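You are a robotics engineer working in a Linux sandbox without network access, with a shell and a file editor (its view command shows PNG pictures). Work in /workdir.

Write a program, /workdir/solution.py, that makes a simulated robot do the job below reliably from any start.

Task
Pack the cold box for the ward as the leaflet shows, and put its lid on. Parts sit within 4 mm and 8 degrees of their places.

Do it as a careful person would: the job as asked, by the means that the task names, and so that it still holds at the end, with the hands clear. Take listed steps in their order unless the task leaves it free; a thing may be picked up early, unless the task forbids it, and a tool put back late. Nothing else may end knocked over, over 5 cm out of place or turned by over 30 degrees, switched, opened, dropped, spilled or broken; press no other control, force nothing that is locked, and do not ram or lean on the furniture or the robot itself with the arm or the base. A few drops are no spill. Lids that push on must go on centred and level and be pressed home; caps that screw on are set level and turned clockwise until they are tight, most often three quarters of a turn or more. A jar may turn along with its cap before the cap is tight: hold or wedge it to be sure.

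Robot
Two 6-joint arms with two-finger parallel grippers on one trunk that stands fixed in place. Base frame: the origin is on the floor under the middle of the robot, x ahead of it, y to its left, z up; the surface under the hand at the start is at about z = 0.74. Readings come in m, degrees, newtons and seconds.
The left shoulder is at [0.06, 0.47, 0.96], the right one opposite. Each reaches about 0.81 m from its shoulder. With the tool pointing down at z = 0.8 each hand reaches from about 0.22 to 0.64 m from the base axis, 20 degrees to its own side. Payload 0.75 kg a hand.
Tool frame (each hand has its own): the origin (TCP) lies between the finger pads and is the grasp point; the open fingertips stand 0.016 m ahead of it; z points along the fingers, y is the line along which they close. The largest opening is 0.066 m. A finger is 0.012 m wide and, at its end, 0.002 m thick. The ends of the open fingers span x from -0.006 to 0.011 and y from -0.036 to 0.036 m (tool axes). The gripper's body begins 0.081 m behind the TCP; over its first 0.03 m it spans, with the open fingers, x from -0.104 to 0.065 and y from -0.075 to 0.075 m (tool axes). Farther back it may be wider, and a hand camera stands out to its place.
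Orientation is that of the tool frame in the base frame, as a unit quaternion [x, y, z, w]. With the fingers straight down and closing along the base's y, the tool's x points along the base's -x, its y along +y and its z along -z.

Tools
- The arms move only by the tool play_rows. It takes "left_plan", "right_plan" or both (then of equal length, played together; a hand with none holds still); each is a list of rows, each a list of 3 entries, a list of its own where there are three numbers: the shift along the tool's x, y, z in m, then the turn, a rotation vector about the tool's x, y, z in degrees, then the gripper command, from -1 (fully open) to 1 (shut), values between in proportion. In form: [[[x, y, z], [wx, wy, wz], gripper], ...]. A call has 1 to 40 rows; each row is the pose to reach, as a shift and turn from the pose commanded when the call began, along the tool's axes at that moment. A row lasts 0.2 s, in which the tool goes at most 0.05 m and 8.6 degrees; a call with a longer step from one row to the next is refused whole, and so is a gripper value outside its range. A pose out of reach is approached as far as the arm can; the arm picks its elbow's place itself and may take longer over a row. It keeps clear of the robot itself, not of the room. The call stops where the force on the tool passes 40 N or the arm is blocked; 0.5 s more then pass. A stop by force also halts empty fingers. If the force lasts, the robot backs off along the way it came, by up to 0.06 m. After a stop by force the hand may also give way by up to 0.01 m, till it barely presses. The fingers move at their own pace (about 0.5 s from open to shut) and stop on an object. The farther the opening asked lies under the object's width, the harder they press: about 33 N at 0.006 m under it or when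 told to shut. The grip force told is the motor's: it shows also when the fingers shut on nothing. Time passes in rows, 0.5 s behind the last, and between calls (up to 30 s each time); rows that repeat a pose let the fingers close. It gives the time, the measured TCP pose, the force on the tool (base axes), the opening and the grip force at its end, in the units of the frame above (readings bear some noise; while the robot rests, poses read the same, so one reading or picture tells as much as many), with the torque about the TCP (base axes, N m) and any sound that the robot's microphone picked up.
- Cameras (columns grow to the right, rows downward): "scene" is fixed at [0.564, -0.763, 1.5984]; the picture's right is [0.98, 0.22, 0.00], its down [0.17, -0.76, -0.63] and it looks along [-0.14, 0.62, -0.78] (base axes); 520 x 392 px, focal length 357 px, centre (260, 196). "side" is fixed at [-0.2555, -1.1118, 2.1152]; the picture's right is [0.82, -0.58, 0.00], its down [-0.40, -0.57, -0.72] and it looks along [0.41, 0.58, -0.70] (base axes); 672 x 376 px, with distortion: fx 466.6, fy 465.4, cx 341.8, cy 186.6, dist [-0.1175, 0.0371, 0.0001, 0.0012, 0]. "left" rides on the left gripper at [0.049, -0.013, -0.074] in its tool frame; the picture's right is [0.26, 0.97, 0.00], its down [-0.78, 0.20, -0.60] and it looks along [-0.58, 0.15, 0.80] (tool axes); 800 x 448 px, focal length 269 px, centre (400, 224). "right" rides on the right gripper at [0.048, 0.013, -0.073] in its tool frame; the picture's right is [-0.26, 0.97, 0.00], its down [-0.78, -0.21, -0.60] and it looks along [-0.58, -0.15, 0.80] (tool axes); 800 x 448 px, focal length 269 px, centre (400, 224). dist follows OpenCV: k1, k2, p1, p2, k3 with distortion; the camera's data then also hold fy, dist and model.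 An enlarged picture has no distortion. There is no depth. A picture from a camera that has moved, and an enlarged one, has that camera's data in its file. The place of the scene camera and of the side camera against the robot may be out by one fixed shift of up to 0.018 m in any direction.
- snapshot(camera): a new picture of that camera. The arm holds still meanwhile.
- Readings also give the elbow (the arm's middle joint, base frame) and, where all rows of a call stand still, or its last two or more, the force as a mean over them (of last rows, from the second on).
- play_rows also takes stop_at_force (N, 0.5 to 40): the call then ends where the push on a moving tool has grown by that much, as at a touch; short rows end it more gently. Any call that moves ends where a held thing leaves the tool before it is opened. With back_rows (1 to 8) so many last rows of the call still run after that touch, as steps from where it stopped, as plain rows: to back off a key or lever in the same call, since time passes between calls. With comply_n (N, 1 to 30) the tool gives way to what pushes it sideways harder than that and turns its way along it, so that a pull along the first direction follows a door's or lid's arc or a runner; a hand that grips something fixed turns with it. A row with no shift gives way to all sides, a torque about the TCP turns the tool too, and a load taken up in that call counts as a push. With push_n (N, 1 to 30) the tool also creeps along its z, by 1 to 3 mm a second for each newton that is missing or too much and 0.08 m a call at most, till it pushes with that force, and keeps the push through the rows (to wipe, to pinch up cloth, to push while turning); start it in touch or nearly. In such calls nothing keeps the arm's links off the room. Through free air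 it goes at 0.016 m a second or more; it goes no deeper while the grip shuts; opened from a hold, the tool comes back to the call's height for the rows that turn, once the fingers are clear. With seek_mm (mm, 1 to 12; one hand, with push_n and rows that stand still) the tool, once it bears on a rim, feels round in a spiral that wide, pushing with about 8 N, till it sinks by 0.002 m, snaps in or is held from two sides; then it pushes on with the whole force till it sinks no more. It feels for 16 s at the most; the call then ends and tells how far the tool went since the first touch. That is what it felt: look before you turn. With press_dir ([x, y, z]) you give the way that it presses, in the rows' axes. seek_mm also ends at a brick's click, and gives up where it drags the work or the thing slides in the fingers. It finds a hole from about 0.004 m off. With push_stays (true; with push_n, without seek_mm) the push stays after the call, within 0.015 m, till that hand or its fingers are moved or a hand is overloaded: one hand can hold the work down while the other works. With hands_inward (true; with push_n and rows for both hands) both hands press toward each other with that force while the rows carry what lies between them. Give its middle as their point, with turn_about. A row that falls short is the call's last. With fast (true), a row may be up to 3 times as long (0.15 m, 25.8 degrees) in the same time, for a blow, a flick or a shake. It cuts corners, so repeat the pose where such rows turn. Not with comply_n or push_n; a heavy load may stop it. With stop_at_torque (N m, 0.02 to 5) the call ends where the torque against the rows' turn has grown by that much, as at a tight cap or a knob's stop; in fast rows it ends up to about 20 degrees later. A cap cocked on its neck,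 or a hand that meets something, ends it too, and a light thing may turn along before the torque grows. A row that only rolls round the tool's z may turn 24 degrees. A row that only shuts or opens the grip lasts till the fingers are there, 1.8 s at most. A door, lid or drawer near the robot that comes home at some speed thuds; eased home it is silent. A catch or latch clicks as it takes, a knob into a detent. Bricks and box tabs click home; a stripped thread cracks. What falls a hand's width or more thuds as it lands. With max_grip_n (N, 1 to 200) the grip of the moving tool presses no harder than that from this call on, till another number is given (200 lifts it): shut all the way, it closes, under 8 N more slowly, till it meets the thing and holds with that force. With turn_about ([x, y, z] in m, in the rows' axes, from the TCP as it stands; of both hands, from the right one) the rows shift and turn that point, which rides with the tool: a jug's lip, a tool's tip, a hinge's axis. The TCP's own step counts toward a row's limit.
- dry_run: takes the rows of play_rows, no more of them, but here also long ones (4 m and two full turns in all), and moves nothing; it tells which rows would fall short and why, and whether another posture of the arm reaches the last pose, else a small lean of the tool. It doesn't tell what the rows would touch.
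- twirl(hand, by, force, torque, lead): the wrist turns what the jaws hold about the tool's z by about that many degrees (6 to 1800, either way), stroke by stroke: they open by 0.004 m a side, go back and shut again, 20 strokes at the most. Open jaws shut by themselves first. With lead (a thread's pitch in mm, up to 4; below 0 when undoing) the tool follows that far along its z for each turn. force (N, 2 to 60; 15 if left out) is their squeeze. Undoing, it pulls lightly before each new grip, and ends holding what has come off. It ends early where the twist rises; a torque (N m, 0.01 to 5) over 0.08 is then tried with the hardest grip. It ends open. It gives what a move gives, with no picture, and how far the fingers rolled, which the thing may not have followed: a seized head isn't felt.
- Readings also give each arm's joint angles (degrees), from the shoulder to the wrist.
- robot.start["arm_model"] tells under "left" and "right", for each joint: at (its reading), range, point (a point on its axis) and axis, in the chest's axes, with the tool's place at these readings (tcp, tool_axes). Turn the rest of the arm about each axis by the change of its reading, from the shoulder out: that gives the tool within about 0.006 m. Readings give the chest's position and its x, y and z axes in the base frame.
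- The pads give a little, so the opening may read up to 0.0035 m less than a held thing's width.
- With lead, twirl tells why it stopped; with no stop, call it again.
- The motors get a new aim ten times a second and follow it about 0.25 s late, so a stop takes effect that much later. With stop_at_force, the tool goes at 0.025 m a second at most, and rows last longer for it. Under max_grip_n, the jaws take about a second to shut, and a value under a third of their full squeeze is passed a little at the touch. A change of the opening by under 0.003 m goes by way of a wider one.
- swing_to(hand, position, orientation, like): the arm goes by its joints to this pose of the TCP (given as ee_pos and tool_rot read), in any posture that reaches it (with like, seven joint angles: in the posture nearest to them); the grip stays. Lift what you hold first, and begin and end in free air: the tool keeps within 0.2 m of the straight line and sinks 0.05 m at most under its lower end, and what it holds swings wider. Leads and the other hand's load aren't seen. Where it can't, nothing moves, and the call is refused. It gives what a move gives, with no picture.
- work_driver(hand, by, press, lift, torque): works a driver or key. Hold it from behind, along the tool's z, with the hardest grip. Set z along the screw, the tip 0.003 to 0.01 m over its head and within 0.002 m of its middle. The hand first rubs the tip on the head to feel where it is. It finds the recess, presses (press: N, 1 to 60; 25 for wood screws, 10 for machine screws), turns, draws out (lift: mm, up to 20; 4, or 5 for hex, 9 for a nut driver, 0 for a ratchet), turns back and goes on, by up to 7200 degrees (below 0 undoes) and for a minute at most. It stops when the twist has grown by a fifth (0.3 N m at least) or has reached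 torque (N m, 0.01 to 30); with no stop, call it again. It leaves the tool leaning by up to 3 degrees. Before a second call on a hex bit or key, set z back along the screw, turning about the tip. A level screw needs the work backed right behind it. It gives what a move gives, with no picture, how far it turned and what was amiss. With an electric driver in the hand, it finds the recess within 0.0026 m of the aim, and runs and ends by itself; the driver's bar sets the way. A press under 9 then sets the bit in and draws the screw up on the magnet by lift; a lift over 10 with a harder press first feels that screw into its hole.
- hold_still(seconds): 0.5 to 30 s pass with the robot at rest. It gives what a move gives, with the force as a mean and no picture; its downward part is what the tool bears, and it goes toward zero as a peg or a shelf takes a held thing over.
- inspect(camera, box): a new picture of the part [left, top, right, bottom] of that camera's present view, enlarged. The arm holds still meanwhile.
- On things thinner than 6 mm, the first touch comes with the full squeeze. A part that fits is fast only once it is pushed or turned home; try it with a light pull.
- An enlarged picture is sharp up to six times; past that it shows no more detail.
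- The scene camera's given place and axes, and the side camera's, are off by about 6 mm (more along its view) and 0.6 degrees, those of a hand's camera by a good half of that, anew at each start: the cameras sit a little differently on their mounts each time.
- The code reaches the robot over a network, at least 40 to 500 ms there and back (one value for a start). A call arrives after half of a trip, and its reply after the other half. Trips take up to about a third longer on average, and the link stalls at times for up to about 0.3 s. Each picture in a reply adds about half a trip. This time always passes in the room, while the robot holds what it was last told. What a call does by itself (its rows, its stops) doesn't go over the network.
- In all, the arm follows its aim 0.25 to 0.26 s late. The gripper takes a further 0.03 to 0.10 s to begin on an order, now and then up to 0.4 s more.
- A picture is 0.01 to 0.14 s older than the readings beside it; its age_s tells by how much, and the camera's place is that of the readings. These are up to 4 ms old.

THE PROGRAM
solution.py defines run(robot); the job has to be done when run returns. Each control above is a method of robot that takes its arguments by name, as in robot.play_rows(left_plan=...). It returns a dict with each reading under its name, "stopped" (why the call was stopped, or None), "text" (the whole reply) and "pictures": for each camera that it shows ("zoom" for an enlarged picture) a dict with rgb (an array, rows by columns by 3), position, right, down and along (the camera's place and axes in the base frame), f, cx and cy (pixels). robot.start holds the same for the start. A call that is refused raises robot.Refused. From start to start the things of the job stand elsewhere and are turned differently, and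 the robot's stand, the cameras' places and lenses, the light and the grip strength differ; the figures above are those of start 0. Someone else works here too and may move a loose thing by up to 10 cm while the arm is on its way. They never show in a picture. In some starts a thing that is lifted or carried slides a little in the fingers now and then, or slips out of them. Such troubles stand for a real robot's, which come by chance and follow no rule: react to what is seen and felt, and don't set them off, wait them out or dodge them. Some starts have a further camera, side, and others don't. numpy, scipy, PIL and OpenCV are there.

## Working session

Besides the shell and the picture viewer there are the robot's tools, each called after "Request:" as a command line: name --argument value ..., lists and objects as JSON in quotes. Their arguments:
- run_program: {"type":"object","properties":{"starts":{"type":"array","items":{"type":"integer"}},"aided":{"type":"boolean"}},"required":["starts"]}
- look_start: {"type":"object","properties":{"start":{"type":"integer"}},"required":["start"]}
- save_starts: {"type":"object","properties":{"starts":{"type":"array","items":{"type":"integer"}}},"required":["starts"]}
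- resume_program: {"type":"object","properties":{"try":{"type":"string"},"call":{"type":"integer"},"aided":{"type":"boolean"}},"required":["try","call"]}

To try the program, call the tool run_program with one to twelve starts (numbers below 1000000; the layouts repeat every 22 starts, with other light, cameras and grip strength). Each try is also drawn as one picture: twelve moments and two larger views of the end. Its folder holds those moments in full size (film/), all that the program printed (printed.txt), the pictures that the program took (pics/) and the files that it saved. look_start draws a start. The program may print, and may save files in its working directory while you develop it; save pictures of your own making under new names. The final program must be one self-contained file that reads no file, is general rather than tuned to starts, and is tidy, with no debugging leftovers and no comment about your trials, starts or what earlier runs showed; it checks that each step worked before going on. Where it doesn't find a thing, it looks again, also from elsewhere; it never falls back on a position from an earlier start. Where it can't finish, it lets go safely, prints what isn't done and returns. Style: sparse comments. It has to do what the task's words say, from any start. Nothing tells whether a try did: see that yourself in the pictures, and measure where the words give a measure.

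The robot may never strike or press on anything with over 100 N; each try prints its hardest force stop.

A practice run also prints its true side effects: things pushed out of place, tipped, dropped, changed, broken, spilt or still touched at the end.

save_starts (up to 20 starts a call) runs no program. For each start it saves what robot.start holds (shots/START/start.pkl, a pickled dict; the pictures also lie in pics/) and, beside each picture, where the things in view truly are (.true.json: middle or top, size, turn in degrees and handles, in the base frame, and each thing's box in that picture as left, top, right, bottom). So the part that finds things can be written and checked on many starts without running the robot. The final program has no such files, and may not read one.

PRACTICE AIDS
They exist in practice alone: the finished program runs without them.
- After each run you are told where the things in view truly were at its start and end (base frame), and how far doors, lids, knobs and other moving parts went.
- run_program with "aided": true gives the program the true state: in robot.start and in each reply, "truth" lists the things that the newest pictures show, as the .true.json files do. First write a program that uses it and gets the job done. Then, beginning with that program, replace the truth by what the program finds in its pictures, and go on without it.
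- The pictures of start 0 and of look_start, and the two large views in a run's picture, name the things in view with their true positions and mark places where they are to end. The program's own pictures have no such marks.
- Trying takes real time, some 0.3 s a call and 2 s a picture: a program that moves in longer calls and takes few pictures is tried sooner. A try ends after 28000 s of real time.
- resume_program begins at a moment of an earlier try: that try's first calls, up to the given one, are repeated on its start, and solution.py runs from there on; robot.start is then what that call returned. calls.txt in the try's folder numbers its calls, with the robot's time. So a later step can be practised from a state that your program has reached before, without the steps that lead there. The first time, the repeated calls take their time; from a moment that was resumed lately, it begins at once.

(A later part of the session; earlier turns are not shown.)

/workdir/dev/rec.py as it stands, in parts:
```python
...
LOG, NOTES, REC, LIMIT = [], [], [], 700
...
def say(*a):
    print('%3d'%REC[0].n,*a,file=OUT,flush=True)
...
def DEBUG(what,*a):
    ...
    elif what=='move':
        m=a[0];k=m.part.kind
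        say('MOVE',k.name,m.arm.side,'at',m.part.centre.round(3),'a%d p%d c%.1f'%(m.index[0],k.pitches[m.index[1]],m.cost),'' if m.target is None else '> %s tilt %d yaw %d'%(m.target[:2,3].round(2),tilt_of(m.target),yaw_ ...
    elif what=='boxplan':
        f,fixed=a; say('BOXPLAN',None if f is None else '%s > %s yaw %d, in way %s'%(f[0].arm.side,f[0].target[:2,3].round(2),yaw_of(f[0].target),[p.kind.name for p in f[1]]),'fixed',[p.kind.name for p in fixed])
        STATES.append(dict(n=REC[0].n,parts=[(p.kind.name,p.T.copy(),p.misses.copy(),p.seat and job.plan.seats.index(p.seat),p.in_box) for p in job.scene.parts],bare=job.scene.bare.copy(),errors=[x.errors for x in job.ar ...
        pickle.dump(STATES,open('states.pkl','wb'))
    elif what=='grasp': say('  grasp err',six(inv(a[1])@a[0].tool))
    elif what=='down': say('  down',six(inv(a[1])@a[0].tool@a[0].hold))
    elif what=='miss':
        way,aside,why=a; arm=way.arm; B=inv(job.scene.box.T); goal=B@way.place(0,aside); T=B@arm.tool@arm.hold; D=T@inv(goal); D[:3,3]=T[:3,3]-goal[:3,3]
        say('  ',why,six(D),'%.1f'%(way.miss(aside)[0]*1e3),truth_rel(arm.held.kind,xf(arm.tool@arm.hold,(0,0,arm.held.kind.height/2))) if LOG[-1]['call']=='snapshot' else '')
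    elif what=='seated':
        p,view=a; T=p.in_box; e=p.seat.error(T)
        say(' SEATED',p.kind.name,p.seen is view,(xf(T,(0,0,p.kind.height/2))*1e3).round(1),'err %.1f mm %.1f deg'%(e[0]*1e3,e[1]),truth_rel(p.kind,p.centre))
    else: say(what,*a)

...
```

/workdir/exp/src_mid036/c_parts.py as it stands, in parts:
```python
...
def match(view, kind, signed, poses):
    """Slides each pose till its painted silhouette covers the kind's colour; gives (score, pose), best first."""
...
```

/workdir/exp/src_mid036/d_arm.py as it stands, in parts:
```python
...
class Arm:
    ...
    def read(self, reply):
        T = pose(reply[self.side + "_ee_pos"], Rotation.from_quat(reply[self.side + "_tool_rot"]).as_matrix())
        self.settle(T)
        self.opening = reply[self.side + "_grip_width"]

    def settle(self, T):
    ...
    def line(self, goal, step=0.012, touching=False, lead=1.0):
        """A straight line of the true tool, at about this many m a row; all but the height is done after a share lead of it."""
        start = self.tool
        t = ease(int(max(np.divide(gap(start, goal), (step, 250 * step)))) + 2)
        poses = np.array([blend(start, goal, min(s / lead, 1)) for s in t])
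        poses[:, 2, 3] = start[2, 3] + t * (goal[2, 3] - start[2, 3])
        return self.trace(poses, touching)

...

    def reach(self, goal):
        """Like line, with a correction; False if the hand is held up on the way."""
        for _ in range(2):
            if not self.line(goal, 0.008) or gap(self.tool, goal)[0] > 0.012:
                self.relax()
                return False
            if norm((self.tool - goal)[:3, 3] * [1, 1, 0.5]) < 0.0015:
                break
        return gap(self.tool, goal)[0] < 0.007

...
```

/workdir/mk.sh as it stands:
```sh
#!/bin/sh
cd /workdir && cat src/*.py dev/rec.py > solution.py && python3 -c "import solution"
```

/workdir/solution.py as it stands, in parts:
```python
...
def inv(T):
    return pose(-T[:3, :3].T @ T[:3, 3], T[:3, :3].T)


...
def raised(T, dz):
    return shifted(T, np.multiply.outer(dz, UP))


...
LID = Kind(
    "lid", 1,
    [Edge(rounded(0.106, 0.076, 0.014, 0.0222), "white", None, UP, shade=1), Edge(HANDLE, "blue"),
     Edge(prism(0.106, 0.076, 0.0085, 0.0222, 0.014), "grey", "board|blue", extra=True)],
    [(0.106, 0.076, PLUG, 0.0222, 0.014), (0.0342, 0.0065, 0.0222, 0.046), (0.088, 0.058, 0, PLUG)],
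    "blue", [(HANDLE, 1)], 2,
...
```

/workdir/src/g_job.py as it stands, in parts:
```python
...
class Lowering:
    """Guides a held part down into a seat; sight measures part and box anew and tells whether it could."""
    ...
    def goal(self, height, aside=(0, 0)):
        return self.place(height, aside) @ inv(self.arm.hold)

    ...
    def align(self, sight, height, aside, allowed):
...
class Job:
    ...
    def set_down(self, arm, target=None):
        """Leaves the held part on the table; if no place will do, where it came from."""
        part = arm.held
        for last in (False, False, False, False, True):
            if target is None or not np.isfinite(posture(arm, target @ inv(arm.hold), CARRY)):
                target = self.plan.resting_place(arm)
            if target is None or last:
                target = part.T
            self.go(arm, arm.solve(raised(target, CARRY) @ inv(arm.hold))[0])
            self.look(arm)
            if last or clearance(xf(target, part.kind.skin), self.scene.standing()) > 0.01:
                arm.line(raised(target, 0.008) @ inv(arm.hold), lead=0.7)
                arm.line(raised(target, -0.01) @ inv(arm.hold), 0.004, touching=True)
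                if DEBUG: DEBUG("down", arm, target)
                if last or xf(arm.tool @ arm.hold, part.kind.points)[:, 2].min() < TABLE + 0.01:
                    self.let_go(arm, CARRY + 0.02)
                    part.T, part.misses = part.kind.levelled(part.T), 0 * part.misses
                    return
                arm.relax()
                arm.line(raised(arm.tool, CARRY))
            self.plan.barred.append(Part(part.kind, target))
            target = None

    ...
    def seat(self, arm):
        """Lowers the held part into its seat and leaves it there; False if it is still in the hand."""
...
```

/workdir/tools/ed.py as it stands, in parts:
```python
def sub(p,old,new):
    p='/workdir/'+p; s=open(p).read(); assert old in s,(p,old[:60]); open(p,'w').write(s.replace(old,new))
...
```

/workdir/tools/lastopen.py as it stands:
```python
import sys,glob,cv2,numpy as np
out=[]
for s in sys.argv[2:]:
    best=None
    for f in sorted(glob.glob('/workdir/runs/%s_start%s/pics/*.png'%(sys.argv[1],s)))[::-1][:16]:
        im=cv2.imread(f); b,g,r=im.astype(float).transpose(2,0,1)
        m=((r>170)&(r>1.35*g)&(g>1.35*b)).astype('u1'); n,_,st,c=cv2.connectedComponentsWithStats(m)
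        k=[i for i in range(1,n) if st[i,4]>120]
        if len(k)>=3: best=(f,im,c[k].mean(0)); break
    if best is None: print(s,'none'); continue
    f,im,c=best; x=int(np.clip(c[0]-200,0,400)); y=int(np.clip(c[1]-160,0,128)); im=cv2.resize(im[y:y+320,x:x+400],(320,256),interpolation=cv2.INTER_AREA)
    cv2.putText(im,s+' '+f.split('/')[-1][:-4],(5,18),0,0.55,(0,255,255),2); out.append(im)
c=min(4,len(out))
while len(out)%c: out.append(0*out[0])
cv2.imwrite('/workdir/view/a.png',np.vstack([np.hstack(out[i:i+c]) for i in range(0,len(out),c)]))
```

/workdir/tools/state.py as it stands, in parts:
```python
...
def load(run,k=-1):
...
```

```bash
cd /workdir && ls runs | tail -14 && grep -hE "STOPPED|SLIP" runs/037_*/debug.txt; for s in 378 379 380 381 382 383 384 385 386 387 388 396; do echo "== $s"; grep -E "SEATED lid|MOVE lid" runs/037_start$s/debug.txt; done; grep -B14 -A14 STOPPED runs/037_start386/debug.txt; python3 tools/lastopen.py 037 379 384 388 396
```

```text
036_start376
036_start377
037_start378
037_start379
037_start380
037_start381
037_start382
037_start383
037_start384
037_start385
037_start386
037_start387
037_start388
037_start396
 49    STOPPED stopped in row 6 (left hand): the force on the tool passed its limit at 40 N (the readings are from after the stop); the commanded pose is now the measured one
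 70    STOPPED stopped in row 9 (right hand): the held thing left the tool; the commanded pose is now the measured one
 70 SLIPPED
== 378
228 MOVE lid right at [ 0.459 -0.163  0.77 ] a5 p15 c0.8  t=392
250  SEATED lid True [ -0.8   0.4 115.4] err 1.0 mm 0.1 deg 
253  SEATED lid True [ -0.4   0.7 115.1] err 0.8 mm 0.3 deg 
== 379
280 MOVE lid right at [ 0.577 -0.114  0.769] a0 p22 c1.2  t=556
301  SEATED lid True [  1.2  -0.6 115. ] err 1.3 mm 0.1 deg 
304  SEATED lid True [ -2.4  -0.3 113.1] err 2.6 mm 0.3 deg 
== 380
255 MOVE lid right at [ 0.581 -0.125  0.766] a0 p22 c1.1  t=501
276  SEATED lid True [  0.5  -0.7 115. ] err 0.8 mm 0.3 deg 
279  SEATED lid True [ -0.4  -0.9 112.1] err 2.1 mm 0.3 deg 
== 381
291 MOVE lid right at [ 0.522 -0.271  0.769] a0 p0 c0.2  t=474
312  SEATED lid True [ -0.8   0.5 115.1] err 1.0 mm 0.1 deg 
315  SEATED lid True [ -0.2   1.1 114.9] err 1.1 mm 0.4 deg 
== 382
222 MOVE lid right at [ 0.533 -0.216  0.77 ] a0 p0 c0.1  t=414
249  SEATED lid True [  1.    0.9 114.6] err 1.3 mm 0.5 deg 
252  SEATED lid True [ -0.6   0.3 113.1] err 1.3 mm 0.3 deg 
== 383
225 MOVE lid right at [ 0.653 -0.265  0.768] a1 p22 c8.1  t=441
246  SEATED lid True [  1.   -0.4 114.8] err 1.1 mm 0.2 deg 
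249  SEATED lid True [  0.8  -1.5 116.7] err 1.9 mm 0.3 deg 
== 384
250 MOVE lid right at [ 0.566 -0.182  0.769] a0 p7 c0.6  t=498
271  SEATED lid True [ -0.3   0.3 116.2] err 0.8 mm 0.1 deg 
274  SEATED lid True [  0.1  -0.6 116.2] err 0.9 mm 0.3 deg 
== 385
270 MOVE lid right at [ 0.574 -0.222  0.769] a0 p7 c0.2  t=446
292  SEATED lid True [  0.8  -0.9 114.8] err 1.2 mm 0.1 deg 
295  SEATED lid True [  0.3  -1.  116.3] err 1.3 mm 0.1 deg 
== 386
 21 MOVE lid right at [ 0.462 -0.064  0.769] a0 p0 c4.0 > [ 0.37 -0.28] tilt 0 yaw 29 t=48
266 MOVE lid right at [ 0.373 -0.279  0.768] a0 p0 c0.0  t=540
287  SEATED lid True [ -1.8   0.1 115.8] err 1.9 mm 0.2 deg 
290  SEATED lid True [ -1.    0.7 113. ] err 1.7 mm 0.2 deg 
== 387
267 MOVE lid right at [ 0.529 -0.177  0.77 ] a0 p0 c0.1  t=449
289  SEATED lid True [ -1.   -0.9 115.3] err 1.4 mm 0.2 deg 
292  SEATED lid True [ -3.1  -2.  115.6] err 3.7 mm 0.5 deg 
== 388
241 MOVE lid right at [ 0.528 -0.124  0.769] a0 p7 c0.2  t=418
263  SEATED lid True [ -0.5  -0.9 114.8] err 1.0 mm 0.1 deg 
266  SEATED lid True [  0.5  -1.  116.4] err 1.4 mm 0.3 deg 
== 396
213 MOVE lid right at [ 0.527 -0.274  0.768] a0 p0 c0.1  t=323
234  SEATED lid True [ -0.4   0.  115.5] err 0.4 mm 0.3 deg 
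237  SEATED lid True [ -0.4   0.8 115.8] err 1.0 mm 0.3 deg 
 26   grasp err [2.7 0.2 -0.9 mm 0.5 0.5 -0.2 deg]
 29    load 132 0.92 [-0.2 -0.2 0.1 mm 0.2 0.2 -0.1 deg] open 13.4
 31    load 114 0.94 [-0.0 -0.1 -0.1 mm -0.1 0.0 -0.0 deg] open 13.4
 33   down [3.1 -0.4 5.1 mm 0.1 -0.9 0.1 deg]
 36 BOXPLAN left > [0.3 0. ] yaw -79, in way ['vial', 'logger'] fixed []
 36 MOVE vial left at [0.368 0.215 0.77 ] a21 p-7 c5.0 > [0.31 0.36] tilt 0 yaw 29 t=97
 39    box 96 1.00 [-0.3 1.6 -0.7 mm -0.4 0.0 -0.1 deg]
 39    part vial 40 1.00 [1.8 -0.2 -0.7 mm -0.1 -0.1 -0.4 deg]
 42   grasp err [-0.8 0.9 0.0 mm -0.1 -0.2 -0.2 deg]
 45    load 92 0.97 [0.4 0.0 0.7 mm 0.2 0.7 -0.0 deg] open 28.4
 45    box 24 1.00 [0.0 0.2 0.2 mm 0.0 -0.0 0.0 deg]
 47    load 91 0.96 [-0.1 0.0 -0.0 mm 0.1 0.1 0.0 deg] open 28.4
 47    box 13 1.00 [-0.0 -0.2 0.3 mm 0.3 -0.0 0.2 deg]
 47    part logger 11 1.00 [1.6 -1.1 0.2 mm -0.5 0.2 -0.3 deg]
 49    STOPPED stopped in row 6 (left hand): the force on the tool passed its limit at 40 N (the readings are from after the stop); the commanded pose is now the measured one
 49   down [0.4 0.9 1.3 mm -0.0 0.0 0.1 deg]
 52 BOXPLAN left > [0.3 0. ] yaw -79, in way ['logger'] fixed []
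 52 MOVE logger left at [0.329 0.266 0.772] a3 p-7 c4.0 > [0.37 0.32] tilt 0 yaw 0 t=140
 54    box 59 1.00 [0.3 -0.0 -0.2 mm 0.2 0.0 -0.0 deg]
 54    part logger 46 0.98 [1.5 -1.1 -1.6 mm -0.4 0.6 -1.3 deg]
 57   grasp err [0.5 1.3 0.6 mm 0.1 -0.2 0.1 deg]
 60    load 46 1.00 [0.5 -0.1 0.2 mm -0.3 -0.2 0.1 deg] open 28.9
 60    box 8 1.00 [0.0 0.1 0.2 mm -0.0 0.0 -0.0 deg]
 62    load 46 1.00 [0.0 -0.0 -0.0 mm -0.0 0.0 0.0 deg] open 28.9
 62    box 11 1.00 [-0.7 -0.2 0.5 mm 0.2 -0.0 -0.1 deg]
 62    part vial 49 1.00 [-1.5 0.2 0.6 mm 0.1 -0.0 0.3 deg]
 64   down [-0.2 0.2 -0.0 mm -0.0 0.0 0.0 deg]
 67 BOXPLAN left > [0.3 0. ] yaw -94, in way [] fixed []
 67 MOVE cold box left at [0.547 0.161 0.789] a12 p0 c0.1 > [0.3 0. ] tilt 0 yaw -94 t=172
```

View /workdir/view/a.png

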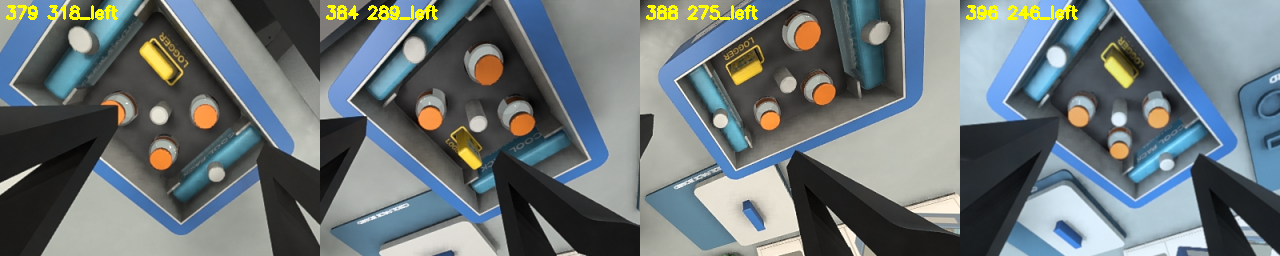

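```bash
cd /workdir && cp -r src exp/src_037 && f=$(grep -l SLIPPED runs/037_*/debug.txt); echo $f; grep -B8 -A14 SLIPPED $f; python3 - <<'E'
import pickle,glob,re,numpy as np
rows=[]
for d in sorted(glob.glob('runs/03[2567]_start*')):
    try: L={e['n']:e for e in pickle.load(open(d+'/log.pkl','rb'))}
    except Exception: continue
    kind=None
    for l in open(d+'/debug.txt'):
        m=re.match(r'\s*(\d+) MOVE (.*?) (left|right)',l)
        if m: kind,side=m[2],m[3]
        m=re.match(r'\s*(\d+)   down \[(\S+) (\S+) (\S+) mm',l)
        if m:
            n=int(m[1]); r=L[n]['reply']; r0=L[n-1]['reply']
            p=r[side+'_ee_pos']; rad=np.hypot(p[0]-.06,abs(p[1])-.47)
            rows.append((kind,rad,float(m[4]),r[side+'_contact_force'][2],r0[side+'_contact_force'][2]))
rows.sort(key=lambda r:r[1])
for r in rows[::3]: print('%-12s rad %.2f dz %5.1f F %5.1f before %5.1f'%r)
F=np.array([r[3] for r in rows]); print(len(F),np.percentile(F,[5,25,50,75,95,100]))
E
```

```text
runs/037_start387/debug.txt
 62    box 300 0.95 [4.2 7.3 4.4 mm 0.5 -1.6 3.1 deg]
 62 BOXPLAN None fixed []
 62 MOVE cool pack right at [ 0.556 -0.406  0.778] a0 p-7 c1.4  t=150
 64    part cool pack 84 0.92 [0.9 -1.6 0.3 mm -0.7 0.0 0.4 deg]
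 66   grasp err [0.1 0.9 -0.7 mm 0.1 -0.1 -0.4 deg]
 69    load 79 0.99 [0.9 -0.3 1.3 mm -0.2 0.3 0.3 deg] open 16.1
 70    STOPPED stopped in row 9 (right hand): the held thing left the tool; the commanded pose is now the measured one
 70    TEXT heard: thud
 70 SLIPPED
 74 MOVE cool pack right at [ 0.46  -0.321  0.786] a12 p-7 c1.4  t=170
 76    part cool pack 81 0.91 [0.8 -0.2 -0.9 mm 0.4 0.3 0.1 deg]
 78   grasp err [-0.7 0.8 0.9 mm -0.3 0.1 0.3 deg]
 81    load 98 0.96 [4.3 0.6 0.4 mm 0.4 -3.1 3.3 deg] open 15.9
 83    load 81 0.99 [-0.1 -0.0 -0.0 mm -0.2 0.1 0.1 deg] open 15.9
 83    box 207 1.00 [-0.7 0.3 0.3 mm -0.3 -0.3 -0.1 deg]
 86    load 92 0.99 [-0.0 0.0 -0.1 mm -0.1 -0.1 -0.2 deg] open 15.9
 86    box 152 0.94 [0.0 -1.1 -0.1 mm -0.2 0.3 0.2 deg]
 86    align [0.2 -0.4 89.6 mm 0.0 -0.5 0.0 deg] 0.5 
 88    load 66 0.97 [-0.0 -0.1 0.0 mm -0.2 0.0 0.0 deg] open 15.9
 88    box 158 0.95 [0.1 -0.2 0.1 mm -0.1 -0.0 -0.0 deg]
 88    enter [0.3 -1.4 72.0 mm -0.1 -0.2 0.1 deg] 1.4 
 90    load 42 0.95 [0.1 0.2 0.2 mm 0.1 0.0 0.1 deg] open 15.9
 90    box 93 0.89 [0.5 0.4 -0.0 mm 0.3 -0.1 0.0 deg]
vial         rad 0.28 dz  -1.9 F  32.6 before   1.2
logger       rad 0.31 dz  -2.1 F  24.0 before   2.8
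logger       rad 0.34 dz  -4.4 F  12.1 before   1.7
logger       rad 0.34 dz  -1.9 F  22.4 before   2.0
vial         rad 0.34 dz  -0.2 F  28.0 before   1.7
vial insert  rad 0.34 dz  -1.6 F  19.5 before   1.9
logger       rad 0.35 dz  -2.7 F  14.8 before   1.5
logger       rad 0.35 dz  -1.1 F  24.6 before   2.0
cool pack    rad 0.36 dz   0.4 F  28.5 before   1.3
lid          rad 0.36 dz   5.1 F  37.1 before   1.6
cool pack    rad 0.37 dz   1.2 F  23.0 before   0.5
cool pack    rad 0.37 dz   2.0 F  25.2 before   1.3
vial         rad 0.38 dz  -0.5 F  24.2 before   1.9
logger       rad 0.39 dz  -3.5 F  17.3 before   2.1
vial         rad 0.39 dz   1.9 F  19.2 before   3.3
vial         rad 0.40 dz  -0.2 F  21.7 before   2.3
vial         rad 0.40 dz   1.0 F  22.8 before   2.7
lid          rad 0.41 dz   4.7 F  27.6 before   1.2
logger       rad 0.41 dz  -2.3 F  11.8 before   1.3
vial         rad 0.41 dz  -0.7 F  14.6 before   1.2
vial         rad 0.42 dz  -0.6 F  18.3 before   2.3
vial         rad 0.42 dz   1.9 F  17.5 before   2.9
vial         rad 0.43 dz   1.5 F  24.1 before   0.9
vial         rad 0.44 dz   2.2 F  21.4 before   1.2
vial         rad 0.44 dz   0.2 F  16.0 before   1.5
vial         rad 0.46 dz   0.2 F  17.7 before   2.4
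vial         rad 0.50 dz  -1.5 F  10.5 before   2.8
vial         rad 0.54 dz  -1.6 F  10.9 before   1.3
logger       rad 0.55 dz  -0.4 F  12.4 before   2.0
vial         rad 0.64 dz   1.1 F   6.7 before   1.9
88 [10.64  15.225 19.7   24.225 31.475 37.1  ]
```

```bash
cd /workdir && python3 - <<'E'
exec(open('tools/ed.py').read())
sub('src/d_arm.py','''        self.opening = reply[self.side + "_grip_width"]
''','''        self.opening, self.upthrust = reply[self.side + "_grip_width"], reply[self.side + "_contact_force"][2]
''')
sub('src/d_arm.py','''    def reach(self, goal):
''','''    def land(self, goal):
        """Comes down on a pose, and a little beyond it till something bears the load."""
        self.line(raised(goal, 0.008), lead=0.7)
        free = self.upthrust
        for depth in (0.002, 0.006, 0.01):
            if not self.line(raised(goal, -depth), 0.004, touching=True) or self.upthrust > free + 7:
                return

    def reach(self, goal):
''')
sub('src/g_job.py','''                arm.line(raised(target, 0.008) @ inv(arm.hold), lead=0.7)
                arm.line(raised(target, -0.01) @ inv(arm.hold), 0.004, touching=True)
''','''                arm.land(target @ inv(arm.hold))
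''')
E
sed -i "s|elif what=='down': say('  down',six(inv(a\[1\])@a\[0\].tool@a\[0\].hold))|elif what=='down': say('  down',six(inv(a[1])@a[0].tool@a[0].hold),'F',a[0].upthrust)|" dev/rec.py && grep -n "'down'" dev/rec.py
cat > dev/offcentre.py <<'E'

_lower, DONE = Lowering.lower, []
def lower(self, sight):
    if self.seat.kind is LID and not DONE:
        DONE.append(1)
        k = int(abs(REC[0].start['left_ee_pos'][0]) * 1e4) % 4
        off = [(0.012, 0), (0, 0.012), (0, -0.008), (-0.008, 0.008)][k]
        say('OFFCENTRE', off)
        self.align(sight, 0.008, off, 0.003)
        self.arm.line(self.goal(0.004, off), 0.004, touching=True)
        return True
    return _lower(self, sight)
Lowering.lower = lower
E
cat src/*.py dev/rec.py dev/offcentre.py > solution.py && python3 -c "import solution" && echo ok
```

```text
40:    elif what=='down': say('  down',six(inv(a[1])@a[0].tool@a[0].hold),'F',a[0].upthrust)
ok
```

Request:
run_program --starts '[389,390,391,392,393,394]' --aided true

```text
start 389: the program ran to its end; ended at 476 s after 279 calls; force stops 0; side effects: none; picture: runs/038_start389/film.png
truly, at the start (base frame, m): cold box middle [0.555, 0.016, 0.79], turned -2.0 degrees; vial insert middle [0.592, 0.397, 0.781], turned -92.0 degrees; insulin vial middle [0.42, 0.33, 0.775], turned -155.0 degrees; insulin vial middle [0.397, 0.022, 0.769], turned -131.0 degrees; insulin vial middle [0.487, 0.412, 0.769], turned 65.0 degrees; temperature logger middle [0.306, 0.342, 0.77], turned 162.0 degrees; cool pack middle [0.505, -0.275, 0.783], turned -90.0 degrees; cool pack middle [0.549, -0.43, 0.777], turned -57.0 degrees; cold box lid middle [0.53, -0.169, 0.769], turned 0.0 degrees; cool pack board middle [0.525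, -0.225, 0.743], turned -90.0 degrees; cold dose board middle [0.525, 0.285, 0.749], turned -90.0 degrees
truly, at the end (base frame, m): cold box middle [0.331, 0.006, 0.79], turned 14.0 degrees; vial insert middle [0.33, 0.007, 0.792], turned 15.0 degrees; insulin vial middle [0.352, 0.043, 0.793], turned 150.0 degrees; insulin vial middle [0.294, 0.028, 0.793], turned 160.0 degrees; insulin vial middle [0.307, -0.03, 0.793], turned -22.0 degrees; temperature logger middle [0.367, -0.016, 0.794], turned 14.0 degrees; cool pack middle [0.255, -0.012, 0.793], turned -166.0 degrees; cool pack middle [0.408, 0.026, 0.793], turned 14.0 degrees; cold box lid middle [0.332, 0.005, 0.855], turned 14.0 degrees; cold dose board middle [0.525, 0.285, 0.749], turned -90.0 degrees; cool pack board middle [0.525, -0.225, 0.743], turned -90.0 degrees
The cold box is packed and closed.
calls 279 t 476 cpu 88

start 390: the program ran to its end; ended at 673 s after 373 calls; force stops 0; side effects: none; picture: runs/038_start390/film.png
truly, at the start (base frame, m): cold box middle [0.545, 0.021, 0.79], turned 1.0 degrees; vial insert middle [0.639, 0.347, 0.781], turned -108.0 degrees; insulin vial middle [0.376, 0.224, 0.769], turned 30.0 degrees; insulin vial middle [0.727, 0.152, 0.755], turned 93.0 degrees; insulin vial middle [0.45, -0.096, 0.769], turned -131.0 degrees; temperature logger middle [0.408, 0.338, 0.77], turned 15.0 degrees; cool pack middle [0.555, -0.325, 0.783], turned -90.0 degrees; cool pack middle [0.416, -0.4, 0.75], turned -174.0 degrees; cold box lid middle [0.58, -0.219, 0.769], turned 0.0 degrees; cool pack board middle [0.575, -0.275, 0.743], turned -90.0 degrees; cold dose board middle [0.576, 0.23, 0.749], turned -92.0 degrees
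truly, at the end (base frame, m): cold box middle [0.317, 0.011, 0.79], turned 3.0 degrees; vial insert middle [0.318, 0.01, 0.792], turned 3.0 degrees; insulin vial middle [0.287, 0.037, 0.793], turned -8.0 degrees; insulin vial middle [0.347, 0.04, 0.793], turned 166.0 degrees; insulin vial middle [0.29, -0.021, 0.793], turned -148.0 degrees; temperature logger middle [0.351, -0.02, 0.794], turned 3.0 degrees; cool pack middle [0.24, 0.01, 0.793], turned -177.0 degrees; cool pack middle [0.395, 0.015, 0.793], turned 3.0 degrees; cold box lid middle [0.317, 0.01, 0.855], turned 3.0 degrees; cool pack board middle [0.575, -0.275, 0.743], turned -90.0 degrees
The cold box is packed and closed.
calls 373 t 673 cpu 75

start 391: the program ran to its end; ended at 524 s after 288 calls; force stops 0; side effects: none; picture: runs/038_start391/film.png
truly, at the start (base frame, m): cold box middle [0.525, 0.024, 0.79], turned -168.0 degrees; vial insert middle [0.505, 0.423, 0.781], turned -127.0 degrees; insulin vial middle [0.315, 0.217, 0.769], turned 19.0 degrees; insulin vial middle [0.546, 0.321, 0.775], turned -54.0 degrees; insulin vial middle [0.592, 0.222, 0.775], turned -59.0 degrees; temperature logger middle [0.409, 0.209, 0.746], turned 108.0 degrees; cool pack middle [0.505, -0.275, 0.783], turned -90.0 degrees; cool pack middle [0.552, -0.407, 0.78], turned 28.0 degrees; cold box lid middle [0.53, -0.169, 0.769], turned 0.0 degrees; cold dose board middle [0.535, 0.305, 0.749], turned -78.0 degrees; cool pack board middle [0.525, -0.225, 0.743], turned -90.0 degrees; cold box leaflet middle [0.793, 0.079, 0.873], turned -91.0 degrees
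truly, at the end (base frame, m): cold box middle [0.339, 0.014, 0.79], turned -166.0 degrees; vial insert middle [0.339, 0.014, 0.792], turned -166.0 degrees; insulin vial middle [0.376, -0.007, 0.793], turned -73.0 degrees; insulin vial middle [0.362, 0.051, 0.793], turned -112.0 degrees; insulin vial middle [0.318, -0.022, 0.793], turned -99.0 degrees; temperature logger middle [0.304, 0.036, 0.794], turned 14.0 degrees; cool pack middle [0.416, 0.034, 0.793], turned -166.0 degrees; cool pack middle [0.262, -0.006, 0.793], turned 15.0 degrees; cold box lid middle [0.339, 0.013, 0.855], turned 15.0 degrees; cold dose board middle [0.535, 0.306, 0.749], turned -78.0 degrees; cool pack board middle [0.525, -0.225, 0.743], turned -90.0 degrees
The cold box is packed and closed.
calls 288 t 524 cpu 43

start 392: the program ran to its end; ended at 527 s after 339 calls; force stops 0; side effects: none; picture: runs/038_start392/film.png
truly, at the start (base frame, m): cold box middle [0.525, 0.05, 0.79], turned -90.0 degrees; vial insert middle [0.605, 0.386, 0.782], turned -4.0 degrees; insulin vial middle [0.387, 0.385, 0.769], turned 121.0 degrees; insulin vial middle [0.587, 0.196, 0.775], turned -28.0 degrees; insulin vial middle [0.364, 0.287, 0.769], turned 9.0 degrees; temperature logger middle [0.386, -0.067, 0.77], turned -103.0 degrees; cool pack middle [0.59, -0.506, 0.777], turned 54.0 degrees; cool pack middle [0.474, -0.293, 0.783], turned 86.0 degrees; cold box lid middle [0.53, -0.169, 0.769], turned 0.0 degrees; cold dose board middle [0.525, 0.285, 0.749], turned -90.0 degrees; cool pack board middle [0.525, -0.225, 0.743], turned -90.0 degrees
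truly, at the end (base frame, m): cold box middle [0.306, 0.011, 0.79], turned -89.0 degrees; vial insert middle [0.308, 0.012, 0.792], turned -89.0 degrees; insulin vial middle [0.336, 0.042, 0.793], turned -48.0 degrees; insulin vial middle [0.337, -0.017, 0.793], turned -22.0 degrees; insulin vial middle [0.277, 0.042, 0.793], turned 60.0 degrees; cool pack middle [0.303, 0.09, 0.793], turned 91.0 degrees; cool pack middle [0.306, -0.067, 0.793], turned 91.0 degrees; cold box lid middle [0.307, 0.011, 0.855], turned 91.0 degrees; cold dose board middle [0.525, 0.285, 0.749], turned -90.0 degrees; cool pack board middle [0.525, -0.225, 0.743], turned -90.0 degrees
The cold box is packed and closed.
calls 339 t 527 cpu 57

start 393: the program ran to its end; ended at 572 s after 325 calls; force stops 0; side effects: none; picture: runs/038_start393/film.png
truly, at the start (base frame, m): cold box middle [0.575, 0.0, 0.79], turned -90.0 degrees; vial insert middle [0.646, 0.314, 0.782], turned -96.0 degrees; insulin vial middle [0.368, 0.233, 0.769], turned -57.0 degrees; insulin vial middle [0.434, 0.074, 0.769], turned -54.0 degrees; insulin vial middle [0.656, 0.154, 0.775], turned -74.0 degrees; temperature logger middle [0.422, 0.264, 0.77], turned 165.0 degrees; cool pack middle [0.388, -0.099, 0.777], turned 175.0 degrees; cool pack middle [0.589, -0.477, 0.777], turned -33.0 degrees; cold box lid middle [0.58, -0.219, 0.769], turned 0.0 degrees; cold dose board middle [0.576, 0.238, 0.749], turned -84.0 degrees
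truly, at the end (base frame, m): cold box middle [0.316, -0.004, 0.79], turned -92.0 degrees; vial insert middle [0.317, -0.002, 0.792], turned -92.0 degrees; insulin vial middle [0.348, 0.026, 0.793], turned 140.0 degrees; insulin vial middle [0.288, 0.03, 0.793], turned -92.0 degrees; temperature logger middle [0.285, -0.03, 0.794], turned -92.0 degrees; cool pack middle [0.315, -0.081, 0.793], turned -92.0 degrees; cool pack middle [0.321, 0.076, 0.793], turned 88.0 degrees; cold box lid middle [0.315, -0.003, 0.855], turned 88.0 degrees; cool pack board middle [0.575, -0.275, 0.743], turned -90.0 degrees; cold dose board middle [0.576, 0.238, 0.749], turned -84.0 degrees
The cold box is packed and closed.
calls 325 t 572 cpu 128

start 394: the program ran to its end; ended at 555 s after 335 calls; force stops 0; side effects: none; picture: runs/038_start394/film.png
truly, at the start (base frame, m): cold box middle [0.383, 0.155, 0.79], turned -165.0 degrees; vial insert middle [0.583, 0.504, 0.781], turned -26.0 degrees; insulin vial middle [0.654, 0.164, 0.769], turned -153.0 degrees; insulin vial middle [0.571, 0.26, 0.769], turned -137.0 degrees; insulin vial middle [0.379, 0.501, 0.769], turned 155.0 degrees; temperature logger middle [0.611, 0.048, 0.77], turned -15.0 degrees; cool pack middle [0.555, -0.224, 0.783], turned 103.0 degrees; cool pack middle [0.571, -0.344, 0.777], turned -86.0 degrees; cold box lid middle [0.53, -0.069, 0.769], turned 0.0 degrees; cool pack board middle [0.525, -0.125, 0.743], turned -90.0 degrees
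truly, at the end (base frame, m): cold box middle [0.298, 0.054, 0.79], turned -109.0 degrees; vial insert middle [0.299, 0.054, 0.792], turned -110.0 degrees; insulin vial middle [0.317, 0.017, 0.793], turned 156.0 degrees; insulin vial middle [0.28, 0.092, 0.793], turned -148.0 degrees; insulin vial middle [0.336, 0.073, 0.793], turned 122.0 degrees; temperature logger middle [0.261, 0.037, 0.794], turned -109.0 degrees; cool pack middle [0.273, -0.02, 0.793], turned 72.0 degrees; cool pack middle [0.321, 0.13, 0.793], turned -109.0 degrees; cold box lid middle [0.298, 0.055, 0.855], turned 71.0 degrees; cold dose board middle [0.525, 0.385, 0.749], turned -90.0 degrees
The cold box is packed and closed.
calls 335 t 555 cpu 50
```

```bash
cd /workdir && for s in 389 390 391 392 393 394; do echo "== $s"; sed -n '/OFFCENTRE/,$p' runs/038_start$s/debug.txt | grep -E "OFFCENTRE|SEATED|MOVE|enter|STOP|SLIP"| cut -c1-150; done; grep -h "  down" runs/038_*/debug.txt
```

```text
== 389
236 OFFCENTRE (0, 0.012)
246  SEATED lid True [  0.2  16.9 121. ] err 16.8 mm 3.6 deg TRUE centre in box [ -0.  16. 120.] yaw 0 tilt 4
249  SEATED lid True [ -0.7  16.3 120.7] err 16.2 mm 3.3 deg TRUE centre in box [ -0.  16. 120.] yaw 0 tilt 4
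251  SEATED lid True [ -0.8  15.7 120.8] err 15.5 mm 3.8 deg TRUE centre in box [ -0.  16. 120.] yaw 0 tilt 4
254  SEATED lid True [  1.1  15.9 121.5] err 15.8 mm 3.9 deg TRUE centre in box [ -0.  16. 120.] yaw 0 tilt 4
254 MOVE lid right at [0.33  0.021 0.861] a0 p0 c0.3  t=432
269    enter [-0.3 -0.0 0.8 mm 0.2 0.2 -0.1 deg] 0.4 TRUE centre in box [ -1.  -1. 115.] yaw 0 tilt 0
275  SEATED lid True [  1.1   0.1 115.9] err 1.3 mm 0.1 deg TRUE centre in box [  1.  -1. 115.] yaw 0 tilt 0
278  SEATED lid True [ -1.2   0.3 114.8] err 1.2 mm 0.5 deg TRUE centre in box [  1.  -1. 115.] yaw 0 tilt 0
== 390
328 OFFCENTRE (-0.008, 0.008)
340  SEATED lid True [ -8.    5.4 123.9] err 11.0 mm 0.2 deg TRUE centre in box [ -9.   4. 123.] yaw 0 tilt 0
343  SEATED lid True [ -8.    5.9 122.9] err 11.0 mm 0.3 deg TRUE centre in box [ -9.   4. 123.] yaw 0 tilt 0
346  SEATED lid True [ -8.9   4.9 122.7] err 11.2 mm 0.5 deg TRUE centre in box [ -9.   4. 123.] yaw 0 tilt 0
349  SEATED lid True [ -8.8   4.5 122.9] err 11.0 mm 0.2 deg TRUE centre in box [ -9.   4. 123.] yaw 0 tilt 0
349 MOVE lid right at [0.306 0.012 0.862] a0 p0 c0.3  t=631
363    enter [1.2 1.2 0.6 mm 0.2 0.1 0.1 deg] 1.9 TRUE centre in box [  0.  -0. 115.] yaw 0 tilt 0
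369  SEATED lid True [  0.7  -0.2 115.8] err 0.9 mm 0.2 deg TRUE centre in box [ -0.  -1. 115.] yaw 0 tilt 0
372  SEATED lid True [ -0.1  -0.9 113.6] err 1.2 mm 0.4 deg TRUE centre in box [ -0.  -1. 115.] yaw 0 tilt 0
== 391
244 OFFCENTRE (-0.008, 0.008)
254  SEATED lid True [-11.    4.7 123.3] err 12.9 mm 0.1 deg TRUE centre in box [-10.   5. 123.] yaw -180 tilt 0
257  SEATED lid True [-10.5   5.7 122.1] err 12.7 mm 0.4 deg TRUE centre in box [-10.   5. 123.] yaw -180 tilt 0
259  SEATED lid True [-10.5   4.9 122.4] err 12.4 mm 0.2 deg TRUE centre in box [-10.   5. 123.] yaw -180 tilt 0
262  SEATED lid True [-10.6   5.2 122.8] err 12.7 mm 0.1 deg TRUE centre in box [-10.   5. 123.] yaw -180 tilt 0
262 MOVE lid right at [0.354 0.011 0.863] a0 p7 c0.4  t=476
278    enter [0.3 -0.1 0.4 mm -0.0 0.0 -0.0 deg] 0.4 TRUE centre in box [  1.   1. 115.] yaw -180 tilt 0
284  SEATED lid True [ -0.5   0.3 115.4] err 0.6 mm 0.1 deg TRUE centre in box [  0.   1. 115.] yaw -179 tilt 0
287  SEATED lid True [ -0.7  -0.  114.5] err 0.8 mm 0.3 deg TRUE centre in box [  0.   1. 115.] yaw -179 tilt 0
== 392
296 OFFCENTRE (0.012, 0)
304  SEATED lid True [  9.5   0.3 118.8] err 9.3 mm 2.8 deg TRUE centre in box [  9.   1. 120.] yaw -180 tilt 2
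307  SEATED lid True [  7.7  -0.6 118. ] err 7.5 mm 2.3 deg TRUE centre in box [  9.   1. 120.] yaw -180 tilt 2
310  SEATED lid True [  9.    0.1 119.3] err 8.9 mm 2.8 deg TRUE centre in box [  9.   1. 120.] yaw -180 tilt 2
313  SEATED lid True [ 13.8  -0.3 120.2] err 14.0 mm 1.1 deg TRUE centre in box [  9.   1. 120.] yaw -180 tilt 2
313 MOVE lid right at [ 0.31  -0.006  0.86 ] a0 p0 c0.1  t=489
329    enter [-0.3 0.0 -0.9 mm -0.2 0.0 -0.0 deg] 0.3 TRUE centre in box [ -1.   0. 115.] yaw -180 tilt 0
335  SEATED lid True [ -0.6   0.4 114.4] err 0.9 mm 0.6 deg TRUE centre in box [  0.   1. 115.] yaw -180 tilt 0
338  SEATED lid True [ -1.8  -0.6 113.9] err 2.0 mm 0.5 deg TRUE centre in box [  0.   1. 115.] yaw -180 tilt 0
== 393
284 OFFCENTRE (-0.008, 0.008)
292  SEATED lid True [-12.5  11.1 123.7] err 17.5 mm 0.5 deg TRUE centre in box [-10.  11. 123.] yaw -180 tilt 0
295  SEATED lid True [-11.3  11.4 122. ] err 16.5 mm 0.4 deg TRUE centre in box [-10.  11. 123.] yaw -180 tilt 0
298  SEATED lid True [-11.2  10.6 123.5] err 16.2 mm 0.1 deg TRUE centre in box [-10.  11. 123.] yaw -180 tilt 0
300  SEATED lid True [-10.5  10.7 123.9] err 15.9 mm 0.5 deg TRUE centre in box [-10.  11. 123.] yaw -180 tilt 0
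300 MOVE lid left at [0.333 0.004 0.864] a5 p0 c0.1  t=535
315    enter [0.3 0.2 0.7 mm 0.0 -0.0 -0.3 deg] 0.9 TRUE centre in box [ -0.   0. 115.] yaw 179 tilt 0
321  SEATED lid True [  0.8  -0.9 115.5] err 1.2 mm 0.2 deg TRUE centre in box [ -1.  -1. 115.] yaw -180 tilt 0
324  SEATED lid True [ -0.1  -0.9 116. ] err 1.1 mm 0.2 deg TRUE centre in box [ -1.  -1. 115.] yaw -180 tilt 0
== 394
293 OFFCENTRE (0, 0.012)
301  SEATED lid True [ -1.3  13.6 120.2] err 13.5 mm 3.4 deg TRUE centre in box [ -0.  14. 120.] yaw -178 tilt 4
304  SEATED lid True [ -0.6  13.3 120.1] err 13.1 mm 3.7 deg TRUE centre in box [ -0.  14. 120.] yaw -178 tilt 4
306  SEATED lid True [ -0.8  13.6 119.4] err 13.3 mm 3.7 deg TRUE centre in box [ -0.  14. 120.] yaw -178 tilt 4
309  SEATED lid True [ -0.6  13.7 120. ] err 13.5 mm 3.7 deg TRUE centre in box [ -0.  14. 120.] yaw -178 tilt 4
309 MOVE lid right at [0.31  0.046 0.86 ] a5 p7 c0.2  t=510
325    enter [-0.4 -0.5 0.2 mm -0.0 0.1 0.0 deg] 0.7 TRUE centre in box [  0.  -0. 115.] yaw -180 tilt 0
331  SEATED lid True [ -0.9  -0.4 115.3] err 1.0 mm 0.1 deg TRUE centre in box [ -1.  -0. 115.] yaw -180 tilt 0
334  SEATED lid True [ -4.    1.1 115. ] err 4.1 mm 0.2 deg TRUE centre in box [ -1.  -0. 115.] yaw -180 tilt 0
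 33   down [1.5 -0.4 -0.1 mm -0.0 -0.5 -0.4 deg] F 14.0
 73   down [-0.7 -0.8 -0.8 mm -0.3 0.2 -0.1 deg] F 9.7
 90   down [0.9 -1.3 0.8 mm -0.4 -0.6 0.5 deg] F 11.1
222   down [-1.6 1.7 -0.6 mm -0.1 -0.4 0.1 deg] F 11.8
237   down [-0.8 1.2 1.2 mm 0.4 -0.3 -0.1 deg] F 12.0
204   down [0.8 -0.6 -2.0 mm 0.4 -0.0 -0.1 deg] F 10.2
 32   down [-0.4 -0.3 2.2 mm -0.1 0.1 0.1 deg] F 10.0
 32   down [-2.8 0.3 2.4 mm -0.1 0.6 0.1 deg] F 10.8
 49   down [1.6 0.3 -0.1 mm 0.0 -0.4 -0.2 deg] F 11.2
203   down [7.0 2.9 0.5 mm 0.6 -1.5 0.3 deg] F 9.1
243   down [-1.8 1.7 0.8 mm 0.2 0.5 -0.0 deg] F 13.9
```

```bash
cd /workdir && ./mk.sh && cp -r src exp/src_039 && grep -c OFFCENTRE solution.py
```

```text
0
```

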